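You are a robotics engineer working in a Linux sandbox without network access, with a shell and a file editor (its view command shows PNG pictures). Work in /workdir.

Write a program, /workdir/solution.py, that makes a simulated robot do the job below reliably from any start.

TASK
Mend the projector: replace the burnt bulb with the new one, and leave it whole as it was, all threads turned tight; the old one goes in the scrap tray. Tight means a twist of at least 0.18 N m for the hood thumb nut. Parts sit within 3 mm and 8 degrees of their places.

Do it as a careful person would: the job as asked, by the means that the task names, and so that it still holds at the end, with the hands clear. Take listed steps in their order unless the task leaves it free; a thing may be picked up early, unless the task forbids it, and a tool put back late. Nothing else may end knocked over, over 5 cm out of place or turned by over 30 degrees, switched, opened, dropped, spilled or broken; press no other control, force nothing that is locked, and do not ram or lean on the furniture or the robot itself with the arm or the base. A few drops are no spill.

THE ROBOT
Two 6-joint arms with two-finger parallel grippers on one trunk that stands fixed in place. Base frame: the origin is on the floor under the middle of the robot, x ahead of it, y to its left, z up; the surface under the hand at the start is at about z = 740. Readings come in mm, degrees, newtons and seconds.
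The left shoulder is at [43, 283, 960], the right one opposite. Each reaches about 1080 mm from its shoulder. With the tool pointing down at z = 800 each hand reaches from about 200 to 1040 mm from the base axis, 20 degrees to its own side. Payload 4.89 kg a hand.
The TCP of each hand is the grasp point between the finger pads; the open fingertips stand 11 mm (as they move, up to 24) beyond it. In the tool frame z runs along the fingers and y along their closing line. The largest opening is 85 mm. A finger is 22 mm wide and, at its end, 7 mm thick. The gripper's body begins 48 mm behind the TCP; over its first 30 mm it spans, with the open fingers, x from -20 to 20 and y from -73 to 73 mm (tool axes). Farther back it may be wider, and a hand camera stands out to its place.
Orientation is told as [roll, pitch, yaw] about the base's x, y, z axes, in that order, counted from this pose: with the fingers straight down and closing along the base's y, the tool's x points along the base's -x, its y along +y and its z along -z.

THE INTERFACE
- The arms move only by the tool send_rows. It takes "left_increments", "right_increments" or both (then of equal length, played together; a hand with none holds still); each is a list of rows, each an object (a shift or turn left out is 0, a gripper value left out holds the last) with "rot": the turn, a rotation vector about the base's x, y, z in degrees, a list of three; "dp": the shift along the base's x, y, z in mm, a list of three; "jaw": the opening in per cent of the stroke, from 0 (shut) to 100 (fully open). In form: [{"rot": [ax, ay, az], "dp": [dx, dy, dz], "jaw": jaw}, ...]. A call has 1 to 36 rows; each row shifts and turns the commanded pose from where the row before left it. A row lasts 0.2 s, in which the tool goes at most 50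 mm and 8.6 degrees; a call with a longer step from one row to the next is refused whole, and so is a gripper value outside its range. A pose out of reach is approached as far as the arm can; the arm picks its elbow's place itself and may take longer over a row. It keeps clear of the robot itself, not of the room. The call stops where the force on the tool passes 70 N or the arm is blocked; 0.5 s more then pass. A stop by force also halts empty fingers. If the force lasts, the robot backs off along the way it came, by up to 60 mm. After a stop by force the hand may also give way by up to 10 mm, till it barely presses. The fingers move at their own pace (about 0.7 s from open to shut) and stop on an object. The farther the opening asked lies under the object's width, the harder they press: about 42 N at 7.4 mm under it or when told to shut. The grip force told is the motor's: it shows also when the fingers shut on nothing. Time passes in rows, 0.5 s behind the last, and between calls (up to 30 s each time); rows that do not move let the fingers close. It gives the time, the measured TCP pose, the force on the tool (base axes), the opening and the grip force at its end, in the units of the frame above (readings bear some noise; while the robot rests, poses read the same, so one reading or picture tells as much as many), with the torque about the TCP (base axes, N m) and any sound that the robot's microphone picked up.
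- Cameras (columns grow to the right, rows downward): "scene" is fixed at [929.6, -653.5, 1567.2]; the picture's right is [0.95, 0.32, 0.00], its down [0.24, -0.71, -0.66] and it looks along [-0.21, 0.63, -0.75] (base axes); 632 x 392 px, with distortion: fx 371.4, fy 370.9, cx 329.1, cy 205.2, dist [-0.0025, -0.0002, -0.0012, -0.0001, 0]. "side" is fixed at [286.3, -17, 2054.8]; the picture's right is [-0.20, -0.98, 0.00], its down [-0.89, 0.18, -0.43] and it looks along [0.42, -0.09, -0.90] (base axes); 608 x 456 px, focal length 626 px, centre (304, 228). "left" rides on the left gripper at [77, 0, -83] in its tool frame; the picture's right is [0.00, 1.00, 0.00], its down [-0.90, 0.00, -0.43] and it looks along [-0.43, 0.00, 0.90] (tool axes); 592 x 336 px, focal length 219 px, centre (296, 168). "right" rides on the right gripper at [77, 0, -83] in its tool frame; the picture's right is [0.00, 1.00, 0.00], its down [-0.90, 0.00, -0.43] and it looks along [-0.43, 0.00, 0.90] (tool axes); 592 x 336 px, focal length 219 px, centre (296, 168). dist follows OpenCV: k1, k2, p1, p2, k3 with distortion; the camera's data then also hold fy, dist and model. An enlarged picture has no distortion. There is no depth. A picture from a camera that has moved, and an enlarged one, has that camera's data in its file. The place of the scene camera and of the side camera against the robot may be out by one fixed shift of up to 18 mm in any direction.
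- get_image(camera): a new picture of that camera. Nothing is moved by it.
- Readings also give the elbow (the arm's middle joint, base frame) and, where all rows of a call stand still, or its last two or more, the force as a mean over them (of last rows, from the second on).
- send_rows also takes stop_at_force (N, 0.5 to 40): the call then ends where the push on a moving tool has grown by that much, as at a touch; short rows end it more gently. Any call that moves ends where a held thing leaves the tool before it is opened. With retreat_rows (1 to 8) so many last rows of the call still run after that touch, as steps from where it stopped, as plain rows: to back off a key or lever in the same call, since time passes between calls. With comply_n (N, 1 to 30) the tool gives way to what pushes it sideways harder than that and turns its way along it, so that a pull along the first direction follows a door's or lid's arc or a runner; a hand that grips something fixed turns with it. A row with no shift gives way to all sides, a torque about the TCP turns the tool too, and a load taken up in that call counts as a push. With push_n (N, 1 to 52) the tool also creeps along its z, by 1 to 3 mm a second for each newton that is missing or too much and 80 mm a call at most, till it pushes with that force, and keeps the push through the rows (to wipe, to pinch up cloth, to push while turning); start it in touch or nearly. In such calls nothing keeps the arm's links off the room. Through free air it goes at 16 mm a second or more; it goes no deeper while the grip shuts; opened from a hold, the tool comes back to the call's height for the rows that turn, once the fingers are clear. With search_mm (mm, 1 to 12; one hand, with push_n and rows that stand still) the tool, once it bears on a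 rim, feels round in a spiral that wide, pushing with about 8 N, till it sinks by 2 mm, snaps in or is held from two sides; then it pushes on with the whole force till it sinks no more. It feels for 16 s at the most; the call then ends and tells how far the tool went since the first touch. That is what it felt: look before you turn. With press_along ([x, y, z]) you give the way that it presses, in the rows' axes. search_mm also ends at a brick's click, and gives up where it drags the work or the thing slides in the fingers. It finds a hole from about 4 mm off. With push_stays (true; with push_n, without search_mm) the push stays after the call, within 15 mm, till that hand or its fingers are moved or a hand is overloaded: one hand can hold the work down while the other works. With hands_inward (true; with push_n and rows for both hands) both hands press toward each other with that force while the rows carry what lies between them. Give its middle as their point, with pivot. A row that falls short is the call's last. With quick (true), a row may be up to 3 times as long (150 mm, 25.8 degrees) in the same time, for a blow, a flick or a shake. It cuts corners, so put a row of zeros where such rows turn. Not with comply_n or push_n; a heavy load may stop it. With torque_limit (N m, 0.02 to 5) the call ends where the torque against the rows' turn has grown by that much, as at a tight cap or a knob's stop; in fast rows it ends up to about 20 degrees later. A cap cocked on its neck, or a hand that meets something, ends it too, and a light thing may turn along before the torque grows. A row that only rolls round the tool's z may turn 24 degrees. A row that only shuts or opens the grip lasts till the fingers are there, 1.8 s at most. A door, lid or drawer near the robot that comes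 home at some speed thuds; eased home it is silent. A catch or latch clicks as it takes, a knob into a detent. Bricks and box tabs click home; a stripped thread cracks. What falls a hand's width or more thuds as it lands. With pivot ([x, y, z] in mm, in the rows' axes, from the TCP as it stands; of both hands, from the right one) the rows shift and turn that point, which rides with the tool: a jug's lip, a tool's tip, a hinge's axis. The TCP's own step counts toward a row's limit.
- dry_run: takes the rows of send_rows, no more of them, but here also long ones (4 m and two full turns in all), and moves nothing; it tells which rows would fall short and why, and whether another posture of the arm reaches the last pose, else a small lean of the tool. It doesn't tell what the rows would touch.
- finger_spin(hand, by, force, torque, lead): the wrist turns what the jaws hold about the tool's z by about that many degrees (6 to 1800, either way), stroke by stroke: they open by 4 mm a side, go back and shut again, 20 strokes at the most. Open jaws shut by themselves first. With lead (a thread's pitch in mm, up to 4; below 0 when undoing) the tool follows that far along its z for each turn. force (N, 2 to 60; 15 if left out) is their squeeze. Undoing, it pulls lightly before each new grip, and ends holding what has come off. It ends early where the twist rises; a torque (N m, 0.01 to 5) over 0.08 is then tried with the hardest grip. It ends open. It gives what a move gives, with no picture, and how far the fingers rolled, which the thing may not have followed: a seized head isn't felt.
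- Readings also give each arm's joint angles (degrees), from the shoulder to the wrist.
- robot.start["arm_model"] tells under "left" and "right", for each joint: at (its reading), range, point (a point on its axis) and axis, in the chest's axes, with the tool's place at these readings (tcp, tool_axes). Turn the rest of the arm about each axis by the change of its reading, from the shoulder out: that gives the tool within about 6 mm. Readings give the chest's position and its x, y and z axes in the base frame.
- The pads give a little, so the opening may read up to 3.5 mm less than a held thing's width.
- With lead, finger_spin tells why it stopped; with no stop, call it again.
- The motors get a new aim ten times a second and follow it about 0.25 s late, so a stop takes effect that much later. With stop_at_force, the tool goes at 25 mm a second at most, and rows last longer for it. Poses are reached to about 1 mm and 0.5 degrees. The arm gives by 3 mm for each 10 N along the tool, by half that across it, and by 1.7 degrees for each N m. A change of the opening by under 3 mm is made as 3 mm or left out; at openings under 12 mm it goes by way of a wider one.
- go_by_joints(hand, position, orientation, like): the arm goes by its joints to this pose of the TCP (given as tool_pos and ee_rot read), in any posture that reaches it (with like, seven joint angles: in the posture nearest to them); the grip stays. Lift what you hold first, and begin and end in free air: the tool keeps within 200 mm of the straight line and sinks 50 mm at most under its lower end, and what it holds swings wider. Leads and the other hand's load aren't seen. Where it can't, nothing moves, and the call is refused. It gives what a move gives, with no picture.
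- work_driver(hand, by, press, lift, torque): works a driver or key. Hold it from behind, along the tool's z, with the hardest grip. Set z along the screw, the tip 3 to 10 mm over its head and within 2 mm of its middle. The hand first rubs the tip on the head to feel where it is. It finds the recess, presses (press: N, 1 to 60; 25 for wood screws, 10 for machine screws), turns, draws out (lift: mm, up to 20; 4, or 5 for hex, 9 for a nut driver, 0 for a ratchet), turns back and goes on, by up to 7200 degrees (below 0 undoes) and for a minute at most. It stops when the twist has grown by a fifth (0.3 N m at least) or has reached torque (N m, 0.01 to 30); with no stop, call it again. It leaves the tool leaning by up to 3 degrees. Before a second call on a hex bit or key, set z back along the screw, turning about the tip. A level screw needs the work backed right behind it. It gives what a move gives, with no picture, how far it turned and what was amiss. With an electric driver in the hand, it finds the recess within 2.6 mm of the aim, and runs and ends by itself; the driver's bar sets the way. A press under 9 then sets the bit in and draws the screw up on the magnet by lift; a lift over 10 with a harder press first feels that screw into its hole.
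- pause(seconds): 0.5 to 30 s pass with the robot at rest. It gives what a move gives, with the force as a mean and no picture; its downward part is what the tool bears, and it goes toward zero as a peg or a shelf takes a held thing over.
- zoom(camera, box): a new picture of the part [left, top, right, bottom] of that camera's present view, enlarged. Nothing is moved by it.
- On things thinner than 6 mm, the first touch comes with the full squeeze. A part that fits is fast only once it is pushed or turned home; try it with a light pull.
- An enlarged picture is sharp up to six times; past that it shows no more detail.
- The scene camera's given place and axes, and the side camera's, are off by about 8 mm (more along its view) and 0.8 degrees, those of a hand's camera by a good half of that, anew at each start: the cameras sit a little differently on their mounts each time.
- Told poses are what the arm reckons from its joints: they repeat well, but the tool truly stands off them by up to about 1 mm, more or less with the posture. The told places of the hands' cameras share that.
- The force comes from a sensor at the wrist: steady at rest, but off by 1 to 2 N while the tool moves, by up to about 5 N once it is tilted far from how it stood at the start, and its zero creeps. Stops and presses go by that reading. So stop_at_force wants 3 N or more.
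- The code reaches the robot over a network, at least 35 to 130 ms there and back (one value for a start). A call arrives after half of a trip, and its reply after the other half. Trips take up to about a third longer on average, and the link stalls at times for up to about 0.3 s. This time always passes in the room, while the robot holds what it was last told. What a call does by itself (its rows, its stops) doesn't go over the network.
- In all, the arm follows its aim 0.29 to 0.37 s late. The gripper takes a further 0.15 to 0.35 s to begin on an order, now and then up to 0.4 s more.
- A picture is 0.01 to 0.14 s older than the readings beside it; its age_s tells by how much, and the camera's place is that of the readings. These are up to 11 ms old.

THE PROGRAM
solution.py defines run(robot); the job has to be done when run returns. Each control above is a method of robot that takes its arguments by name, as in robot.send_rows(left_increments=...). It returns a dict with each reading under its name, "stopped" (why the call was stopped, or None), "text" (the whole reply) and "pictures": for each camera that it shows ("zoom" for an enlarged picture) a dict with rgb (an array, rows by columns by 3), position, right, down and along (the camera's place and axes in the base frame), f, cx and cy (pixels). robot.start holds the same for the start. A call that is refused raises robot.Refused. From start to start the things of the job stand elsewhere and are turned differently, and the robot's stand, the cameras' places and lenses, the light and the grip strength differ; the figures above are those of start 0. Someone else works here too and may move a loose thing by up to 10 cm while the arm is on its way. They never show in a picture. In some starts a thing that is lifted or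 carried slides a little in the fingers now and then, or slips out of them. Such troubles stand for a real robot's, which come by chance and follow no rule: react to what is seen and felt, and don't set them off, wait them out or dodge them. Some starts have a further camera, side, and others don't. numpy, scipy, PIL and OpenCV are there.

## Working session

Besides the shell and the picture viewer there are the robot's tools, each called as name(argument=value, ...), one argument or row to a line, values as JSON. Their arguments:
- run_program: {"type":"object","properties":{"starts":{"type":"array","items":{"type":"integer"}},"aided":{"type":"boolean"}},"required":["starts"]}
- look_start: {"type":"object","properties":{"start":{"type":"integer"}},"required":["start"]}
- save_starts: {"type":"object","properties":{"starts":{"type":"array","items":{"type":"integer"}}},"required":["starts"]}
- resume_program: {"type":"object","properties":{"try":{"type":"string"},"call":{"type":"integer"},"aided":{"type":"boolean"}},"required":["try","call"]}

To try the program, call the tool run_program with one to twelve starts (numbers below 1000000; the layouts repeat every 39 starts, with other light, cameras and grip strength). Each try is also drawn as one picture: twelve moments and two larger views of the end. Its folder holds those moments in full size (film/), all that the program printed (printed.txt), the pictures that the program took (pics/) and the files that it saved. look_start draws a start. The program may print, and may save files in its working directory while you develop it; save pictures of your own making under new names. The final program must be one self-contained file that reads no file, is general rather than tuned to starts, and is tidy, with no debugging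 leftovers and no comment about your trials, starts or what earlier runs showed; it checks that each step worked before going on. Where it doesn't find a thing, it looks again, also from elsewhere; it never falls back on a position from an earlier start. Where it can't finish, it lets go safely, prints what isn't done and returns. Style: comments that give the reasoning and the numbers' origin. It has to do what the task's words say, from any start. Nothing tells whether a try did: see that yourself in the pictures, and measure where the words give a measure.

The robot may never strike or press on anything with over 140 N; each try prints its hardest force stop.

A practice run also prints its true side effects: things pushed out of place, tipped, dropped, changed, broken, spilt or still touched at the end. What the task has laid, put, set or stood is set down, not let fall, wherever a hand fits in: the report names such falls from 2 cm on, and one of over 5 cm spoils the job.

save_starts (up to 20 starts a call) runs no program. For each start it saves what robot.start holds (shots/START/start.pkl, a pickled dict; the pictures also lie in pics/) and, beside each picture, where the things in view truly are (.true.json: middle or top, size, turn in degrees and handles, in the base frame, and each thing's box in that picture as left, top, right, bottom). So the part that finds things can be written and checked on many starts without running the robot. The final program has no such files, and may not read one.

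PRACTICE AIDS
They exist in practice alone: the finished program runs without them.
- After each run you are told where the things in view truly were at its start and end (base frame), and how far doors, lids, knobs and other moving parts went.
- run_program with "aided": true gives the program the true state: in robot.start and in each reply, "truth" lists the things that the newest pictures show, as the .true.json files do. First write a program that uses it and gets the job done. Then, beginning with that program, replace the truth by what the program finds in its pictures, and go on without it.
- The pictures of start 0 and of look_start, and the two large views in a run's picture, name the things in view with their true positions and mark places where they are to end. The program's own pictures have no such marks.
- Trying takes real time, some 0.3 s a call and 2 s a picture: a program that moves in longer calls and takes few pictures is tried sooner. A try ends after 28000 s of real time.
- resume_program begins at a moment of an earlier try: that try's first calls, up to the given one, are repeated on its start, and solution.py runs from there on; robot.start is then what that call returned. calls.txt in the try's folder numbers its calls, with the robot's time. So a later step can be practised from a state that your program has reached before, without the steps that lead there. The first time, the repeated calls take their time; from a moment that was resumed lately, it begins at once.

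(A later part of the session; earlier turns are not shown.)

```bash
cd /workdir && ls dev dev/src && wc -l dev/src/*.py && cat dev/src/00_head.py dev/src/10_geometry.py dev/src/20_shapes.py
```

```text
dev:
base0.py
build.sh
drop.py
ed.py
gtest.py
hist.py
lg
lib.py
mont.py
recs.py
regress.py
show.py
show2.py
sim.py
src
vis0.py
wrap.py

dev/src:
00_head.py
10_geometry.py
20_shapes.py
30_vision.py
40_arm.py
50_bench.py
60_hands.py
70_job.py
   10 dev/src/00_head.py
  209 dev/src/10_geometry.py
  247 dev/src/20_shapes.py
  210 dev/src/30_vision.py
  164 dev/src/40_arm.py
  376 dev/src/50_bench.py
  181 dev/src/60_hands.py
  276 dev/src/70_job.py
 1673 total
"""Mends the slide projector: the burnt bulb is replaced and laid in the scrap tray.

The order is the leaflet's.  Both thumb nuts, the hood and the glass chimney come off
and are stood on the table; the burnt bulb is pulled out and scrapped; the new one is
stood up, taken from above and pressed in till it snaps; then chimney, hood and nuts
go back, and the nuts are turned tight.

Everything is found with the two hand cameras, which are first calibrated on their own
fingers.  A part is looked at before it is gripped, in the fingers, and after it is let go.
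"""
import collections
import copy

import cv2
import numpy as np
from scipy.spatial.transform import Rotation

# ------------------------------------------------------------------------------
# Geometry.  Poses are 4 x 4 matrices (or stacks of them), in mm and degrees.
# ------------------------------------------------------------------------------

X, Y, Z = np.eye(3)
inv, norm = np.linalg.inv, np.linalg.norm


def shift(offset):
    offset = np.asarray(offset, float)
    pose = np.tile(np.eye(4), offset.shape[:-1] + (1, 1))
    pose[..., :3, 3] = offset
    return pose


def turn(axis, degrees=1.0):
    vector = np.asarray(degrees, float)[..., None] * axis
    pose = shift(0 * vector)
    matrix = Rotation.from_rotvec(vector.reshape(-1, 3), degrees=True).as_matrix()
    pose[..., :3, :3] = matrix.reshape(vector.shape + (3,))
    return pose


def put(pose, points):
    """Rows of points given in the frame `pose`, told in the frame that it stands in."""
    return points @ np.swapaxes(pose[..., :3, :3], -1, -2) + pose[..., None, :3, 3]


def place(pose):
    return pose[..., :3, 3]


def axis_of(pose):
    return pose[..., :3, 2]


def about(point, rotation):
    return shift(point) @ rotation @ shift(-np.asarray(point))


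def rotation_between(start, end):
    return Rotation.from_matrix(end[:3, :3] @ start[:3, :3].T).as_rotvec(degrees=True)


def bearing(vector):
    return np.degrees(np.arctan2(vector[..., 1], vector[..., 0]))


def wrap(degrees):
    return (degrees + 180) % 360 - 180


def angle_between(a, b):
    return np.degrees(np.arctan2(norm(np.cross(a, b), axis=-1), (a * b).sum(-1)))


def tilt_of(pose):
    return angle_between(axis_of(pose), Z)


def unit(vector):
    return vector / (norm(vector, axis=-1, keepdims=True) + 1e-12)


def swing(a, b):
    """The shortest turn that brings direction a to direction b."""
    return turn(unit(np.cross(a, b)), angle_between(a, b))


def circle(count):
    """So many level directions, evenly spread."""
    angles = np.arange(count) * 2 * np.pi / count
    return np.outer(np.cos(angles), X) + np.outer(np.sin(angles), Y)


def around(reach, step):
    """Values `step` apart that cover -reach to reach, with 0 among them."""
    count = np.ceil(reach / step)
    return step * np.arange(-count, count + 1)


def grid(*axes):
    return np.stack(np.meshgrid(*axes, indexing="ij"), -1).reshape(-1, len(axes)).astype(float)


class Shape:
    """Model of a rigid thing, for seeing it and for keeping clear of it.

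    It has solids (boxes and upright cylinders), points on its sharp edges,
    points on the profile of its round walls, and spots of known colour.
    """

    def __init__(self, step, slack=0.4):
        self.step = step  # spacing of the first grid of a search for it, mm
        self.slack = slack  # how far its true edges may lie from these, mm
        self.solids = []
        self.edges = np.zeros((0, 6))  # point, tangent
        self.walls = np.zeros((0, 2))  # radius, z
        self.domes = []
        self.spots = np.zeros((0, 4))  # point, index of the colour

    def solid(self, low, high, rounded=False):
        low, high = np.array(low, float), np.array(high, float)
        self.solids.append(((low + high) / 2, abs(high - low) / 2, rounded))

    def line(self, *corners):
        for a, b in zip(np.array(corners[:-1], float), np.array(corners[1:], float)):
            count = max(3, round(norm(b - a) / (0.6 * self.step)))
            share = (np.arange(count)[:, None] + 0.5) / count
            tangents = np.tile((b - a) / norm(b - a), (count, 1))
            self.edges = np.vstack([self.edges, np.c_[a + share * (b - a), tangents]])

    def rectangle(self, x0, x1, y0, y1, z):
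        self.line((x0, y0, z), (x1, y0, z), (x1, y1, z), (x0, y1, z), (x0, y0, z))

    def ring(self, radius, z, at=(0, 0)):
        outward = circle(max(12, round(2 * np.pi * radius / (0.6 * self.step))))
        self.edges = np.vstack([self.edges, np.c_[np.r_[at, z] + radius * outward, np.cross(Z, outward)]])

    def cylinder(self, radius, low, high, colour=None):
        self.solid((-radius, -radius, low), (radius, radius, high), rounded=True)
        heights = np.arange(low + 1, high - 0.5, 0.6 * self.step)
        self.walls = np.vstack([self.walls, grid([radius], heights)])
        if colour:
            self.paint_ring(colour, radius, (low + high) / 2)

    def dome(self, radius, low, high):
        """A top that is rounded off with the radius high - low."""
        size = high - low
        self.domes.append((radius, low, size))
        inner = radius - 0.3 * size
        self.solid((-inner, -inner, low), (inner, inner, high - 0.3 * size), rounded=True)

    def paint(self, colour, points):
        index = np.full(len(points), list(COLOURS).index(colour))
        self.spots = np.vstack([self.spots, np.c_[points, index]])

    def paint_ring(self, colour, radius, z):
        self.paint(colour, z * Z + radius * circle(10))

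    def outline(self, eye):
        """Points and tangents of the edges and contours, and which of them show from eye."""
        edges = np.broadcast_to(self.edges, eye.shape[:-2] + self.edges.shape)
        pieces = [(edges[..., :3], edges[..., 3:], np.ones(edges.shape[:-1], bool))]
        # A contour lies where the surface's normal is square to the line of sight.
        radius, z = np.tile(self.walls, (2, 1)).T
        cos = radius / (norm(eye[..., :2], axis=-1) + 1e-6)
        angle = np.radians(bearing(eye)) + np.repeat([1, -1], len(self.walls)) * np.arccos(cos.clip(max=1))
        points = np.stack([radius * np.cos(angle), radius * np.sin(angle), z + 0 * cos], -1)
        pieces.append((points, 0 * points + Z, cos < 1))
        for radius, low, size in self.domes:
            sight = eye - low * Z
            sin = (radius / norm(sight, axis=-1, keepdims=True)).clip(max=1)
            normals = put(swing(Z, sight[..., 0, :]), np.sqrt(1 - sin ** 2) * circle(48) + sin * Z)
            points = low * Z + size * normals + (radius - size) * unit(normals * (X + Y))
            pieces.append((points, unit(np.cross(normals, sight)), normals[..., 2] > 0))
        points, tangents, real = [np.concatenate(column, eye.ndim - 2) for column in zip(*pieces)]
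        return points, tangents, real & ~self.hides(points, eye)

    def hides(self, points, eye, grown=-0.1):
        """Which points have a solid between them and the eye; shrunk, so that its own skin shows."""
        sight = eye - points + 1e-9
        hidden = np.zeros(sight.shape[:-1], bool)
        for middle, half, rounded in self.solids:
            start, half = points - middle, half + grown
            a, b = (-half - start) / sight, (half - start) / sight
            near, far = np.minimum(a, b), np.maximum(a, b)
            enter = np.maximum(np.maximum(near[..., 0], near[..., 1]), near[..., 2].clip(min=0))
            leave = np.minimum(np.minimum(far[..., 0], far[..., 1]), far[..., 2].clip(max=1))
            hit = enter < leave
            if rounded:
                start, way = start[..., :2], sight[..., :2]
                nearest = np.clip(-(start * way).sum(-1) / (way * way).sum(-1), enter, leave)
                hit &= norm(start + nearest[..., None] * way, axis=-1) < half[0]
            hidden |= hit
        return hidden

    def distance(self, points):
        """How far each point is from the nearest solid (0 inside one)."""
        least = np.full(points.shape[:-1], np.inf)
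        for middle, half, rounded in self.solids:
            out = abs(points - middle)
            if rounded:
                out[..., 0], out[..., 1] = norm(out[..., :2], axis=-1), 0
            least = np.minimum(least, norm((out - half).clip(min=0), axis=-1))
        return least

    def spacing(self):
        """Steps of a search: three shifts, and three turns that move its ends about as far."""
        return np.repeat([self.step, np.degrees(2 * self.step / np.ptp(self.edges[:, :3], axis=0).max())], 3)

    def skin(self, step):
        """Points all over the solids, at most about `step` apart."""
        points = []
        for middle, half, rounded in self.solids:
            cube = grid(*[np.linspace(-1, 1, 2 * int(np.ceil(h / step)) + 1) for h in half])
            cube = cube[abs(cube).max(1) == 1]
            if rounded:
                cube[:, :2] /= norm(cube[:, :2], axis=1, keepdims=True).clip(min=1)
            points.append(middle + half * cube)
        return np.vstack(points)


# ------------------------------------------------------------------------------
# What the things look like.  Sizes were measured on the parts in close pictures.
# Each thing's z is its axis, counted from its foot.
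# ------------------------------------------------------------------------------

def ramp(value, none, full):
    return np.clip((value - none) / (full - none), 0, 1)


# Each camera's colours are scaled so that the table comes out as WOOD.  How well a pixel then
# suits a colour is judged from its brightness, log(red / blue) and log(red / green).
WOOD = np.array([146.0, 123.0, 72.0])
COLOURS = {
    "wood": lambda light, warm, red: ramp(abs(warm - 0.75), 0.2, 0.12) * ramp(abs(red - 0.17), 0.12, 0.07),
    "brass": lambda light, warm, red: ramp(warm, 0.84, 1.0) * ramp(red, 0.6, 0.45),
    "red": lambda light, warm, red: ramp(red, 0.4, 0.6) * ramp(warm - red, 0.7, 0.45),
    "blue": lambda light, warm, red: ramp(warm, 0.05, -0.35),
    "slate": lambda light, warm, red: ramp(warm, 0.3, 0.05) * ramp(light, 150, 125),
    "black": lambda light, warm, red: ramp(light, 95, 65) * ramp(warm, 0.7, 0.45),
    "soot": lambda light, warm, red: ramp(light, 95, 70) * ramp(warm, 1.1, 0.7),  # it mirrors the table
    "white": lambda light, warm, red: ramp(light, 70, 100) * ramp(abs(warm), 0.55, 0.4),
    "grey": lambda light, warm, red: ramp(abs(warm), 0.66, 0.56),  # glass on wood, too
    "glass": lambda light, warm, red: ramp(red - 0.29 * warm, -0.04, -0.07),  # greener than wood or slate
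}


def colour_maps(rgb):
    r, g, b = np.moveaxis(np.log(rgb), -1, 0)
    return np.array([suits(rgb.mean(2), r - b, r - g) for suits in COLOURS.values()])


# The projector's own frame: on the table under the socket, the lens towards -y.
DECK, HOOD_FOOT, HOOD_PLATE, STUD_TIP = 32, 33, 127, 139
STUDS = np.array([(-24, -54), (24, 54)])
TRAY_FLOOR, LEAFLET_LEAN = 4, 28.5


def projector_shape():
    shape = Shape(10, slack=0.8)
    shape.solid((-60, -207.5, 10), (60, 83, 27.3))  # the base, up to its rounded edge
    shape.solid((-55, -202, 0), (55, 78, DECK))
    shape.solid((-17.5, -17.5, DECK), (17.5, 17.5, 41.2), rounded=True)  # socket
    shape.solid((-33, -149, DECK), (33, -76, 111.5))  # lens board and bellows
    shape.solid((-22, -202, 56), (22, -149, 100))  # lens
    shape.solid((-70, -88, 55), (70, -82.5, 103))  # slide carrier
    shape.line((-33, -149, 45), (-33, -149, 111.5), (33, -149, 111.5), (33, -149, 45))
    for z in (10, 27.3):
        shape.rectangle(-60, 60, -207.5, 83, z)
    for side, (x, y) in zip((-1, 1), STUDS):
        wall = 75.5 * side  # an end wall of the lamp house
        shape.solid((-41, wall - 3 * side, DECK), (41, wall, 123.5))
        shape.line((-41, wall, DECK), (-41, wall, 123.5), (41, wall, 123.5), (41, wall, DECK))
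        shape.solid((x - 3, y - 3, DECK), (x + 3, y + 3, STUD_TIP), rounded=True)
        shape.rectangle(40 * side, 70 * side, -88, -82.5, 103)
    shape.paint("slate", grid([-53, 53], np.linspace(-195, 70, 8), [DECK]))
    shape.paint("black", grid([-16, 0, 16], [-125, -110, -95], [112]))
    shape.paint("grey", grid([0], [-195, -165], [100]))
    return shape


def stud_shape():
    """The bright threaded end of a stud; z counts from the hood's plate, as a tight nut's does."""
    shape = Shape(1.2)
    shape.cylinder(3.0, 1, 10.5, "white")
    shape.ring(2.0, 12.2)
    shape.paint_ring("white", 1.2, 12.2)
    return shape


def nut_shape():
    shape = Shape(3)
    shape.cylinder(12.95, 7.3, 17, "brass")
    shape.cylinder(7.3, 0, 7.3)
    for radius, z in ((12.95, 17), (12.95, 7.3), (3.3, 17), (7.5, 0), (3.3, 0)):
        shape.ring(radius, z)
    for radius, z in ((9, 17), (10.5, 7.3), (5.2, 0)):
        shape.paint_ring("brass", radius, z)
    return shape


def hood_shape():
    shape = Shape(8)
    shape.solid((-47, -78, 91), (47, 78, 93.7))
    shape.solid((-18, -18, 93.7), (18, 18, 112.5))  # the vent, which serves as the handle
    shape.rectangle(-47, 47, -78.2, 78.2, 93.7)
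    for side, stud in zip((-1, 1), STUDS):
        shape.rectangle(-17.9, 17.9, -17.9, 17.9, 112.5)  # the vent tells which way up it is, so it counts twice
        shape.solid((44 * side, -78, 0), (47 * side, 78, 93.7))
        shape.line((47 * side, 78.2, 93.7), (47 * side, 78.2, 0), (47 * side, -78.2, 0), (47 * side, -78.2, 93.7))
        shape.ring(3.9, 93.7, stud)
        shape.paint("slate", grid([36 * side], [-68, -34, 0, 34, 68], [93.7]))
        shape.paint("grey", grid([47 * side], [-66, 0, 66], [12, 82]))
    shape.paint("black", grid([-9, 9], [-9, 9], [112.5]))
    return shape


def closed_projector_shape():
    shape, hood = projector_shape(), hood_shape()
    shape.solids += [(middle + HOOD_FOOT * Z, half, rounded) for middle, half, rounded in hood.solids]
    shape.edges = np.vstack([shape.edges, hood.edges + HOOD_FOOT * np.eye(6)[2]])
    shape.spots = np.vstack([shape.spots, hood.spots + HOOD_FOOT * np.eye(4)[2]])
    return shape


def chimney_shape():
    shape = Shape(5)
    shape.cylinder(21.6, 0, 75.3, "grey")
    shape.cylinder(21.75, 75.3, 79, "black")
    for radius, z in ((21.6, 0), (21.75, 75.3), (21.75, 79)):
        shape.ring(radius, z)
    for colour, radius, z in (("glass", 21.6, 15), ("glass", 21.6, 58), ("black", 16, 79)):
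        shape.paint_ring(colour, radius, z)
    return shape


def bulb_shape(glass, cap):
    shape = Shape(4)
    shape.cylinder(8.5, 1.5, 10.6, "brass")
    shape.cylinder(12.3, 10.6, 20.2, "brass")
    shape.cylinder(12.5, 20.2, 39, glass)
    shape.cylinder(12.5, 39, 58.2, glass)
    shape.dome(12.5, 58.2, 68.3)
    for radius, z in ((7.4, 0.3), (12.3, 10.6), (12.5, 20.2)):
        shape.ring(radius, z)
    if cap != glass:
        shape.ring(12.5, 58.2)
    shape.paint_ring(cap, 11.5, 62)
    shape.paint_ring(cap, 6, 66)
    return shape


def tray_shape():
    shape = Shape(8, slack=1.3)  # its edges are rounded
    for side in (-1, 1):
        shape.solid((61 * side, -53, 0), (64 * side, 53, 26))
        shape.solid((-64, 50 * side, 0), (64, 53 * side, 26))
    shape.solid((-64, -53, 0), (64, 53, TRAY_FLOOR))
    for z in (2, 26):
        shape.rectangle(-64, 64, -53, 53, z)
    shape.paint("red", grid([-54, -18, 18, 54], [-44, 0, 44], [22]))
    return shape


def leaflet_shape():
    """An A3 sheet that leans back on a stand, whose foot reaches 12 mm ahead of it."""
    shape, table = Shape(16, slack=4), turn(Y, -LEAFLET_LEAN)
    shape.solid((0, -210, 0), (0.2, 210, 298))
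    shape.line((0, 210, 0), (0, 210, 298), (0, -210, 298), (0, -210, 0))
    shape.line(*put(table, grid([-12], [-210, 210], [0])))
    shape.paint("white", grid([0], [-198, 198], np.linspace(15, 280, 6)))
    shape.paint("grey", grid([0], np.linspace(-150, 150, 4), [15, 140, 280]))
    shape.paint("wood", put(table, grid([-45, 0, 45], [-235, 235], [0])))
    shape.paint("wood", put(table, grid([-35], np.linspace(-190, 190, 6), [0])))
    return shape


def fingertip(gap):
    """How far the fingertips stand beyond the TCP: the pads swing on links 57 mm long."""
    return np.sqrt(57.15 ** 2 - (gap / 2 - 5.5) ** 2) - 32.85


def finger_shape(gap):
    """The edges of both fingers, in the tool's frame."""
    shape, tip = Shape(2), fingertip(gap)
    for side in (-1, 1):
        def at(x, outward, back):
            return x, side * (gap / 2 + outward), tip - back

        shape.line(at(11, 1.6, 9), at(11, 1.6, 36.4))
        shape.line(at(11, 6.62, 9), at(11, 6.62, 36.4))
        shape.line(at(-11, 0.07, 9), at(-11, 0.07, 30))
        for _ in range(2):  # the short cross edges alone tell the distance, so they count twice
            shape.line(at(11, 2, 37.43), at(11, 6.6, 37.43))
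            shape.line(at(9.5, 1, 1.19), at(9.5, 6, 1.19))
        shape.paint("grey", [at(x, out, back) for x, out in ((11, 1), (11, 5.5), (-4, 0)) for back in (5, 20, 35)])
    return shape


def gripper_blocks(gap):
    """Corners of convex blocks that cover what the hand's own camera sees of the gripper."""
    y, tip = gap / 2, fingertip(gap)
    pad = grid([-11, 11], [y, y + 7], [tip - 38, tip])
    back = grid([-8, 8], [y + 7, y + 14], [tip - 45, tip - 5])
    inner = np.vstack([grid([-17, 17], [y + 1, y + 12], [tip - 42]), grid([-19, 19], [y / 2 + 6, y / 2 + 19], [-45])])
    outer = np.vstack([grid([-13, 13], [y + 12, y + 28], [tip - 46]), grid([-15, 15], [y / 2 + 15, y / 2 + 55], [-45])])
    palm = grid([-20, 20], [0, 20], [-47])
    return [block * [1, side, 1] for block in (pad, back, inner, outer, palm) for side in (-1, 1)]


def gripper_balls(gap):
    """Balls (x, y, z, radius) in the tool's frame that enclose the hand."""
    y, tip = gap / 2, fingertip(max(gap - 10, 0))  # the tips move outward as the fingers shut
    side = np.vstack([grid([-7, 0, 7], [y + 3.5], tip - np.array([4, 14, 24, 34]), [4]),
                      grid([-4, 4], [y + 9], tip - np.array([11, 22, 33]), [5]),
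                      grid([-5, 5], [y + 11, y + 21], [tip - 51], [13]),
                      grid([-4, 4], [y / 2 + 14, y / 2 + 37], [-48], [16]),
                      grid([0], [10, y / 4 + 46], [-69], [21])])
    body = [(0, 0, -108, 42), (0, 0, -150, 46), (0, 0, -195, 48), (0, 0, -242, 60)]
    camera = [(83, 0, -100, 30), (55, 0, -120, 18)]
    block = grid([-42], [-6, 6], [-95, -111], [18])  # opposite the camera
    return np.vstack([side, side * [1, -1, 1, 1], body, camera, block])


DOWN = np.diag([-1.0, 1.0, -1.0, 1.0])  # the tool with its fingers straight down
Grip = collections.namedtuple("Grip", "tool width")  # the tool's pose in the thing's frame; the size between the pads


def grips_across(width, *ways, side=0):
    """Grips from (the tool's angle to the axis, height on the axis, how far the tips go past that point)."""
    return [Grip(turn(Z, side) @ shift(level * Z) @ turn(Y, angle) @ DOWN @ shift((past - fingertip(width)) * Z), width)
            for lean, level, past in ways for angle in {lean, -lean}]


def grips_along(length, past):
    """Grips on the two ends, for a thing that has rolled up against something."""
    return [Grip(shift(length / 2 * Z) @ turn(X, angle) @ shift((past - fingertip(length)) * Z), length)
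            for angle in (90, -90)]


class Thing:
    """A thing on the table: its model, the ways in which it can lie, and where it is believed to be.

    girth: its size across the axis.
    tilts: the angles of its axis from upright at which it can lie on a flat top.
    spins: into how many turns about its axis that look alike a full turn is split.
    seat, lift: its pose on the projector, and how far it must rise to be clear of that.
    """

    def __init__(self, name, shape, height, girth=0, tilts=(0,), spins=24, grips=(), seat=None, lift=0):
        self.name, self.shape, self.grips, self.lift = name, shape, grips, lift
        self.seat = None if seat is None else shift(seat)
        self.middle = shift(height / 2 * Z)
        self.skin = shape.skin(2 * shape.step)
        self.radius = norm(self.skin - place(self.middle), axis=1).max()
        self.small, self.round = self.radius < 60, spins > 2  # a small thing can come to rest on another
        self.spins = turn(Z, np.arange(spins) * 360 / spins)
        self.rests = [shift(abs(axis_of(turn(Y, tilt))) @ (girth / 2, 0, height / 2) * Z)
                      @ turn(Y, tilt) @ inv(self.middle) for tilt in tilts]
        self.pose = None
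        self.last_seen = None  # where a search for it begins
        self.mistakes = []  # poses at which it was believed to be and was not
        self.stopovers = []  # places where it was laid down only to be gripped anew

    def centre(self):
        return place(self.pose @ self.middle)
```

```bash
cd /workdir && cat dev/src/30_vision.py dev/src/40_arm.py
```

```text
# ------------------------------------------------------------------------------
# Seeing.  A shape is first sought on a grid of poses, by its colours and edges,
# and then fitted to the picture's edges to a fraction of a pixel.
# ------------------------------------------------------------------------------

WAYS, LEVELS = 8, 5  # directions of edges told apart; halvings of the picture
FAINT = 0.008  # least step of sqrt(brightness) per pixel that is an edge: twice the wood's grain


class View:
    """A picture of a hand camera, with the poses of that hand and of the camera."""

    def __init__(self, picture, hand, mount, gap, white):
        self.hand, self.gap, self.camera = hand, gap, hand @ mount
        self.focal = picture["f"]
        self.centre = np.array([picture["cx"], picture["cy"]]) - 0.5  # told from the pixel's corner
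        self.rgb = cv2.GaussianBlur(picture["rgb"].astype("f4"), (0, 0), 1.0) + 2
        self.tones = np.sqrt(self.rgb / 255)  # edges between dark faces count, too
        self.colours = colour_maps(self.rgb / white)
        self.edge_maps = None
        covered = np.zeros(self.rgb.shape[:2], np.uint8)
        for corners in gripper_blocks(gap):
            self.fill(covered, put(hand, corners), 1)
        self.covered = cv2.dilate(covered, np.ones((7, 7))) > 0

    def project(self, points):
        local = (points - place(self.camera)) @ self.camera[:3, :3]
        depth = local[..., 2].clip(min=1)
        return self.centre + self.focal * local[..., :2] / depth[..., None], depth

    def fill(self, mask, corners, value):
        pixels = self.project(corners)[0].clip(-9000, 9000)
        cv2.fillConvexPoly(mask, cv2.convexHull(pixels.astype(np.int32)), value)

    def pixels(self, points):
        """Row and column of each point, and whether it shows past the gripper."""
        u, v = np.moveaxis(np.rint(self.project(points)[0]).astype(int), -1, 0)
        row, column = v.clip(2, self.rgb.shape[0] - 3), u.clip(2, self.rgb.shape[1] - 3)
        between_pads = abs((points - place(self.hand)) @ self.hand[:3, 1]) < self.gap / 2 - 0.5
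        return row, column, (row == v) & (column == u) & (between_pads | ~self.covered[row, column])

    def normals(self, points, tangents):
        at, depth = self.project(points)
        along = self.project(points + 0.1 * tangents)[0] - at
        return at, along[..., ::-1] * [-1, 1] / (norm(along, axis=-1, keepdims=True) + 1e-9), depth

    def edges(self):
        """For each level, direction and pixel: how surely such an edge runs within 1.5 x 2^level pixels."""
        if self.edge_maps is None:
            self.edge_maps = np.zeros((LEVELS, WAYS) + self.covered.shape, np.uint8)
            for level in range(LEVELS):
                small = cv2.resize(self.tones, None, fx=0.5 ** level, fy=0.5 ** level, interpolation=cv2.INTER_AREA)
                gx, gy = cv2.Sobel(small, -1, 1, 0) / 8, cv2.Sobel(small, -1, 0, 1) / 8
                xx, xy, yy = (gx * gx).sum(2), (gx * gy).sum(2), (gy * gy).sum(2) + 1e-12
                for way in range(WAYS):
                    c, s = float(np.cos(way * np.pi / WAYS)), float(np.sin(way * np.pi / WAYS))
                    share = (c * c * xx + 2 * c * s * xy + s * s * yy) / (xx + yy)
                    sure = 255 * np.square(np.square(share)) * (xx + yy) / (xx + yy + 2 * FAINT ** 2)
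                    sure = cv2.dilate(sure.astype(np.uint8), np.ones((3, 3)))
                    self.edge_maps[level, way] = cv2.resize(sure, self.covered.shape[::-1])
        return self.edge_maps

    def snap(self, at, normals, reach):
        """Distance in pixels along each normal to the best edge nearby; nan where there is none."""
        steps = around(reach + 2, 1.0)
        profile = 0
        for aside in (-1.5, 0, 1.5):
            where = (at + aside * normals[:, ::-1] * [1, -1])[:, None] + steps[:, None] * normals[:, None]
            profile += cv2.remap(self.tones, where.astype("f4"), None, cv2.INTER_LINEAR,
                                 borderMode=cv2.BORDER_REPLICATE) / 3
        slope = norm(profile[:, 2:] - profile[:, :-2], axis=2) / 2
        before, here, after, steps = slope[:, :-2], slope[:, 1:-1], slope[:, 2:], steps[2:-2]
        peaks = (here > before) & (here >= after) & (here > FAINT)
        best = (peaks * np.sqrt(here) * np.exp(-(steps / reach) ** 2)).argmax(1)
        tops = steps + 0.5 * (before - after) / np.minimum(before - 2 * here + after, -1e-9)
        return np.where(peaks.any(1), tops[np.arange(len(at)), best], np.nan)


class Sight:
    """One shape in one view; `others` are the (shape, pose) of things that may hide it."""

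    def __init__(self, view, shape, others=()):
        self.view, self.shape, self.others = view, shape, others
        self.eye = place(view.camera)[None]

    def showing(self, points):
        row, column, shown = self.view.pixels(points)
        for shape, pose in self.others:
            shown &= ~shape.hides(put(inv(pose), points), put(inv(pose), self.eye), grown=-0.9)
        return row, column, shown

    def outline(self, poses):
        points, tangents, facing = self.shape.outline(put(inv(poses), self.eye))
        return put(poses, points), put(poses, tangents) - place(poses)[..., None, :], facing

    @staticmethod
    def mean(values, shown, facing):
        """Mean over what shows; it is marked down where that is under half of the thing."""
        shown = shown & facing
        return (values * shown).sum(-1) / np.maximum(shown.sum(-1), 0.5 * facing.sum(-1) + 1e-9)

    def quick_score(self, poses):
        """The colours alone, with no heed to what is hidden: a cheap first sieve."""
        row, column, _ = self.view.pixels(put(poses, self.shape.spots[:, :3]))
        return self.view.colours[self.shape.spots[:, 3].astype(int), row, column].mean(-1)

    def colour_score(self, poses):
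        spots, colour = self.shape.spots[:, :3], self.shape.spots[:, 3].astype(int)
        row, column, shown = self.showing(put(poses, spots))
        facing = ~self.shape.hides(spots, put(inv(poses), self.eye))
        return self.mean(self.view.colours[colour, row, column], shown, facing)

    def edge_score(self, poses, step):
        points, tangents, facing = self.outline(poses)
        row, column, shown = self.showing(points)
        _, normals, depth = self.view.normals(points, tangents)
        way = np.rint(bearing(normals) * WAYS / 180).astype(int) % WAYS
        level = np.rint(np.log2(step * self.view.focal / depth / 2.5)).clip(0, LEVELS - 1).astype(int)
        return self.mean(self.view.edges()[level, way, row, column] / 255, shown, facing)

    def matches(self, pose, reach):
        """Outline points that show (own frame), the edges found for them, their normals, the share found."""
        points, tangents, facing = self.outline(pose)
        shown = facing & self.showing(points)[2]
        at, normals, depth = self.view.normals(points, tangents)
        scale = self.view.focal / np.median(depth)
        off = self.view.snap(at, normals, np.clip(reach * scale, 2, 40))
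        good = shown & np.isfinite(off)
        share = self.mean(abs(off) < max(1.0, self.shape.slack * scale), shown, facing)
        return put(inv(pose), points[good]), (at + off[:, None] * normals)[good], normals[good], share


def search(sights, poses_of, values, spacing, keep):
    """(score, pose) of the best few distinct poses_of(values), each refined between the rows of values."""
    def scores(rate):
        return np.concatenate([np.mean([rate(sight, poses_of(part)) for sight in sights], 0)
                               for part in np.array_split(values, len(values) // 500 + 1)])

    def both(sight, poses):
        return sight.edge_score(poses, step) + 0.7 * sight.colour_score(poses)

    step, apart = sights[0].shape.step, 2.1 * spacing + 1e-6
    if len(values) > 1000:
        values = values[np.argsort(-scores(Sight.quick_score))[:1000]]
    for count in (4 * keep, 2 * keep, keep, keep):
        ranked, best = np.c_[values, scores(both)], []
        while len(ranked) and len(best) < count:
            best.append(ranked[ranked[:, -1].argmax()])
            ranked = ranked[(abs(ranked - best[-1])[:, :-1] > apart).any(1)]
        best, step, spacing = np.array(best), step / 2, spacing / 2
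        values = np.vstack(best[:, None, :-1] + grid(*[around(s, s) if s else [0] for s in spacing]))
    return list(zip(best[:, -1], poses_of(best[:, :-1])))


Found = collections.namedtuple("Found", "pose edges colours")  # with the shares of both that agree


def fit(sights, pose, pivot, leeway):
    """Fits a pose to the edges.  It may shift along and turn about the axes of pivot by about leeway."""
    start, stiffness, change = inv(pivot) @ pose, (np.array(leeway) + 1e-4) ** -2, np.zeros(6)

    def moved(by):
        return pivot @ shift(by[..., :3]) @ turn(by[..., 3:]) @ start

    for reach in sights[0].shape.step * np.array([0.25, 0.12, 0.05, 0.03]):
        matches = [sight.matches(moved(change), reach) for sight in sights]
        for _ in range(3):
            trials = moved(change + 1e-3 * np.vstack([np.zeros(6), np.eye(6)]))
            misses = np.hstack([((sight.view.project(put(trials, own))[0] - found) * normals).sum(-1)
                                for sight, (own, found, normals, _) in zip(sights, matches)])
            slopes = (misses[1:] - misses[0]) / 1e-3
            weighted = slopes / (1 + (misses[0] / 0.7) ** 2)  # an edge a pixel off is likely another one
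            change -= np.linalg.solve(weighted @ slopes.T + np.diag(stiffness),
                                      weighted @ misses[0] + change * stiffness)
    pose = moved(change)
    return Found(pose, np.mean([sight.matches(pose, sight.shape.slack)[3] for sight in sights]),
                 np.mean([sight.colour_score(pose) for sight in sights]))


def locate(sights, pose, pivot, reach):
    """The best fit within reach of a pose: three shifts along and three turns about the axes of pivot."""
    def moved(from_pose, by):
        return from_pose @ inv(start) @ shift(by[..., :3]) @ turn(by[..., 3:]) @ start

    def best(guesses, *known):
        return max([*known, *(fit(sights, guess, guess @ inv(start), reach) for guess in guesses)],
                   key=lambda found: found.edges + 0.5 * found.colours)

    start, steps = inv(pivot) @ pose, sights[0].shape.spacing()
    spacing = steps * (np.array(reach) > steps / 2)
    values = grid(*[around(r, s) if s else [0] for r, s in zip(reach, spacing)])
    found = best(guess for _, guess in search(sights, lambda by: moved(pose, by), values, spacing, 3))
    # A fit can settle on neighbouring edges; small jolts shake it loose.
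    for jolt in np.random.default_rng(0).normal(0, 0.4, (24, 6)) * np.minimum(reach, steps):
        if found.edges < 0.92:
            found = best([moved(found.pose, jolt)], found)
    return found


def true_mount(views, told):
    """The camera's pose on the hand, from views (in the tool's frame) of its own fingers; None if unsure."""
    for view in views:
        view.covered[:] = False
    sights = [Sight(view, finger_shape(view.gap)) for view in views]
    # A mount is out by some 5 mm, and by more along the view, which is nearly the tool's z.
    guesses = search(sights, shift, grid(around(13, 1.5), around(9, 1.5), around(21, 1.5)), np.full(3, 1.5), 8)
    found = max((fit(sights, pose, told, (5, 5, 8, 0.4, 0.4, 0.4)) for _, pose in guesses), key=lambda f: f.edges)
    return inv(found.pose) @ told if found.edges > 0.85 else None


# ------------------------------------------------------------------------------
# One arm: its reach, its moves and its camera.
# ------------------------------------------------------------------------------

class Setback(Exception):
    """Something did not go as meant; the step can be taken up again."""


# Lengths from robot.start["arm_model"]: TCP to wrist, the wrist's offsets along and across the arm.
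TOOL_LENGTH, WRIST_AHEAD, WRIST_ASIDE, FOREARM_ASIDE = 242, 100, 134, 127
STRETCH = 813  # upper arm and forearm are 425 + 392 mm; they are never quite straightened
ROLL = 166  # the last joint ends at 175 degrees either way
SQUEEZE = 9  # the grip has its full force from 7.4 mm under a thing's width
PLAY = 10  # the jaws open this much wider than the thing between them


class Arm:
    def __init__(self, robot, name):
        self.robot, self.name = robot, name
        self.base = np.add(robot.start["chest position"], robot.start["arm_model"][name]["point"][0])
        self.side = np.sign(self.base[1])
        self.read(robot.start)
        self.aim = self.pose  # the commanded pose, on which the rows build
        self.grip = None  # the grip that is meant
        self.load = self.hold = None  # the thing held, and the tool's true pose in that thing's frame
        picture, camera = robot.start["pictures"][name], np.eye(4)
        camera[:3] = np.transpose([picture[key] for key in ("right", "down", "along", "position")])
        camera[:3, :3] = Rotation.from_matrix(camera[:3, :3]).as_matrix()
        self.mount = self.told_mount = inv(self.pose) @ camera
        self.focal, self.frame = picture["f"], np.array(picture["rgb"].shape[1::-1])
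        self.white = np.ones(3, "f4")

    def read(self, reply):
        def own(key):
            return reply.get(self.name + "_" + key)

        roll, pitch, yaw = own("ee_rot")
        self.pose = shift(own("tool_pos")) @ turn(Z, yaw) @ turn(Y, pitch) @ turn(X, roll) @ DOWN
        self.gap = own("finger_gap")
        self.force = np.array(own("wrist_force") if own("mean force") is None else own("mean force"))
        self.torque = np.array(own("wrist_torque"))
        self.stopped, self.heard = reply.get("stopped") or "", str(reply.get("heard"))

    # -- reach

    def posture(self, poses):
        """Heading of the arm, angle of its last joint, the two wrist housings, and the reach to spare."""
        wrist = place(poses) - TOOL_LENGTH * axis_of(poses) - self.base
        heading = bearing(wrist) + self.side * np.degrees(
            np.arcsin(WRIST_ASIDE / norm(wrist[..., :2], axis=-1).clip(min=WRIST_ASIDE)))
        across = turn(Z, heading)[..., :3, 1]
        ahead = np.cross(axis_of(poses), across)
        bend = norm(ahead, axis=-1)  # 0 where the wrist's joints line up and would flip
        ahead /= bend[..., None] + 1e-9
        roll = np.degrees(np.arctan2(-(ahead * poses[..., :3, 1]).sum(-1), -(ahead * poses[..., :3, 0]).sum(-1)))
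        joint = wrist - WRIST_AHEAD * ahead
        stretch = norm(joint + self.side * WRIST_ASIDE * across, axis=-1)
        housings = self.base + np.stack([joint, joint + self.side * FOREARM_ASIDE * across], -2)
        sound = (abs(roll) < ROLL) & (bend > 0.55) & (stretch > 230)
        return heading, roll, housings, np.where(sound, STRETCH - stretch, -100)

    def spare(self, poses):
        return self.posture(poses)[3]

    def drawn_in(self, pose):
        """The pose, brought towards the arm's base as far as it takes to reach it."""
        poses = shift(np.arange(0, 600, 10)[:, None] * turn(Z, bearing(self.base - place(pose)))[:3, 0]) @ pose
        return poses[np.argmax(self.spare(poses) > 0)]

    def path(self, start, end, step):
        """Poses a row apart on the straight way; the hand turns the way round that its last joint allows."""
        ends = np.array([start, end])
        leans = swing(-Z, axis_of(ends))
        yaws = bearing(-(inv(leans) @ ends)[:, :3, 0])
        leans = Rotation.from_matrix(leans[:, :3, :3]).as_rotvec(degrees=True)
        heading, roll = self.posture(ends)[:2]
        yaws = heading + roll + wrap(yaws - heading - roll)
        a, b = np.c_[place(ends), leans, yaws]
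        count = int(np.ceil(max(norm((b - a)[:3]) / step, (norm((b - a)[3:6]) + abs(b - a)[6]) / 8.3, 1)))
        between = np.linspace(a, b, count + 1)[1:]
        return shift(between[:, :3]) @ turn(between[:, 3:6]) @ turn(Z, between[:, 6]) @ DOWN

    # -- moves

    def follow(self, poses=(), gap=None, still=2, **stops):
        """Sets the jaws, then goes through the poses; True if one of the given stops ended the move.

        The still rows at the end let the arm settle and give a mean of the force.
        """
        poses = [self.aim, *poses]
        rows = [] if gap is None else [{"jaw": float(np.clip(gap / 0.85, 0, 100))}]
        rows += [{"dp": (place(b) - place(a)).tolist(), "rot": rotation_between(a, b).tolist()}
                 for a, b in zip(poses, poses[1:])] + [{}] * still
        for part in np.array_split(rows, (len(rows) + 35) // 36):
            self.read(self.robot.send_rows(**{self.name + "_increments": list(part)}, **stops))
            if self.stopped:
                break
        # A reading is up to 1 mm off the commanded pose, so it only nudges the reckoning of it,
        # except where the robot has taken the measured pose as its new command.
        miss, twist = place(self.pose) - place(poses[-1]), rotation_between(poses[-1], self.pose)
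        pressed = norm(self.force) > 6
        astray = not pressed and (norm(miss) > 4 or norm(twist) > 3)
        trust = 1 if self.stopped or astray or "push_n" in stops else 0 if pressed else 0.25
        self.aim = shift(trust * miss) @ about(place(poses[-1]), turn(trust * twist)) @ poses[-1]
        if self.load:
            self.load.pose = self.pose @ inv(self.hold)
            self.load.last_seen, self.load.mistakes = self.load.centre(), []
        if self.load and ("left the tool" in self.stopped or self.gap < self.grip.width - SQUEEZE + 2):
            thing, self.load = self.load, None
            thing.pose = None
            self.read(self.robot.pause(seconds=3))  # it may roll for a while
            raise Setback(f"the {thing.name} slipped out of the fingers")
        if self.stopped and not stops:
            raise Setback(f"the {self.name} arm met something")
        return bool(self.stopped)

    def move(self, pose, step=40, **options):
        return self.follow(self.path(self.aim, pose, step), **options)

    def rise(self, by, step=10, **options):
        return self.move(shift(by * Z) @ self.aim, step, **options)

    def spin(self, point, degrees, rise=0.0, pace=23.0, **options):
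        """Turns the hand about the upright line through a point; only a plain roll may go fast."""
        if angle_between(axis_of(self.aim), -Z) > 3 or norm((place(self.aim) - point)[:2]) > 2:
            pace = min(pace, 8.3)
        share = np.linspace(0, 1, int(abs(degrees) // pace) + 2)[1:]
        return self.follow(shift(rise * share[:, None] * Z) @ about(point, turn(Z, degrees * share)) @ self.aim,
                           **options)

    # -- pictures

    def picture(self, points=None, margin=0):
        """The whole picture, or an enlarged one of points (tool's frame) with a margin in mm round them."""
        if points is not None:
            local = put(inv(self.mount), points)
            scale = self.focal / local[:, 2:].clip(min=20)
            low, high = ((local[:, :2] - margin) * scale).min(0), ((local[:, :2] + margin) * scale).max(0)
            size = self.frame * np.clip(((high - low) / self.frame).max(), 1 / 6, 1)  # sharp up to six times
            if size[0] < 0.9 * self.frame[0]:
                corner = np.clip((self.frame + low + high - size) / 2, 0, self.frame - size).astype(int)
                box = np.r_[corner, corner + size.astype(int)].tolist()
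                return self.robot.zoom(camera=self.name, box=box)["pictures"]["zoom"]
        return self.robot.get_image(camera=self.name)["pictures"][self.name]

    def view(self, points=None, margin=0):
        picture = self.picture(None if points is None else put(inv(self.pose), points), margin)
        return View(picture, self.pose, self.mount, self.gap, self.white)

    def calibrate(self):
        """Finds how the camera truly sits, from the fingers at three openings; True if that worked."""
        views = []
        for gap, sides in ((45, [(-1, 1)]), (10, [(-1, 1)]), (85, [(-1,), (1,)])):
            self.follow(gap=gap)
            edges = finger_shape(self.gap).edges[:, :3]
            for side in sides:
                picture = self.picture(edges[np.isin(np.sign(edges[:, 1]), side)], 4 if views else 14)
                views.append(View(picture, np.eye(4), self.told_mount, self.gap, self.white))
            mount = true_mount(views, self.told_mount)
            if mount is not None:
                self.mount = mount
        return mount is not None
```

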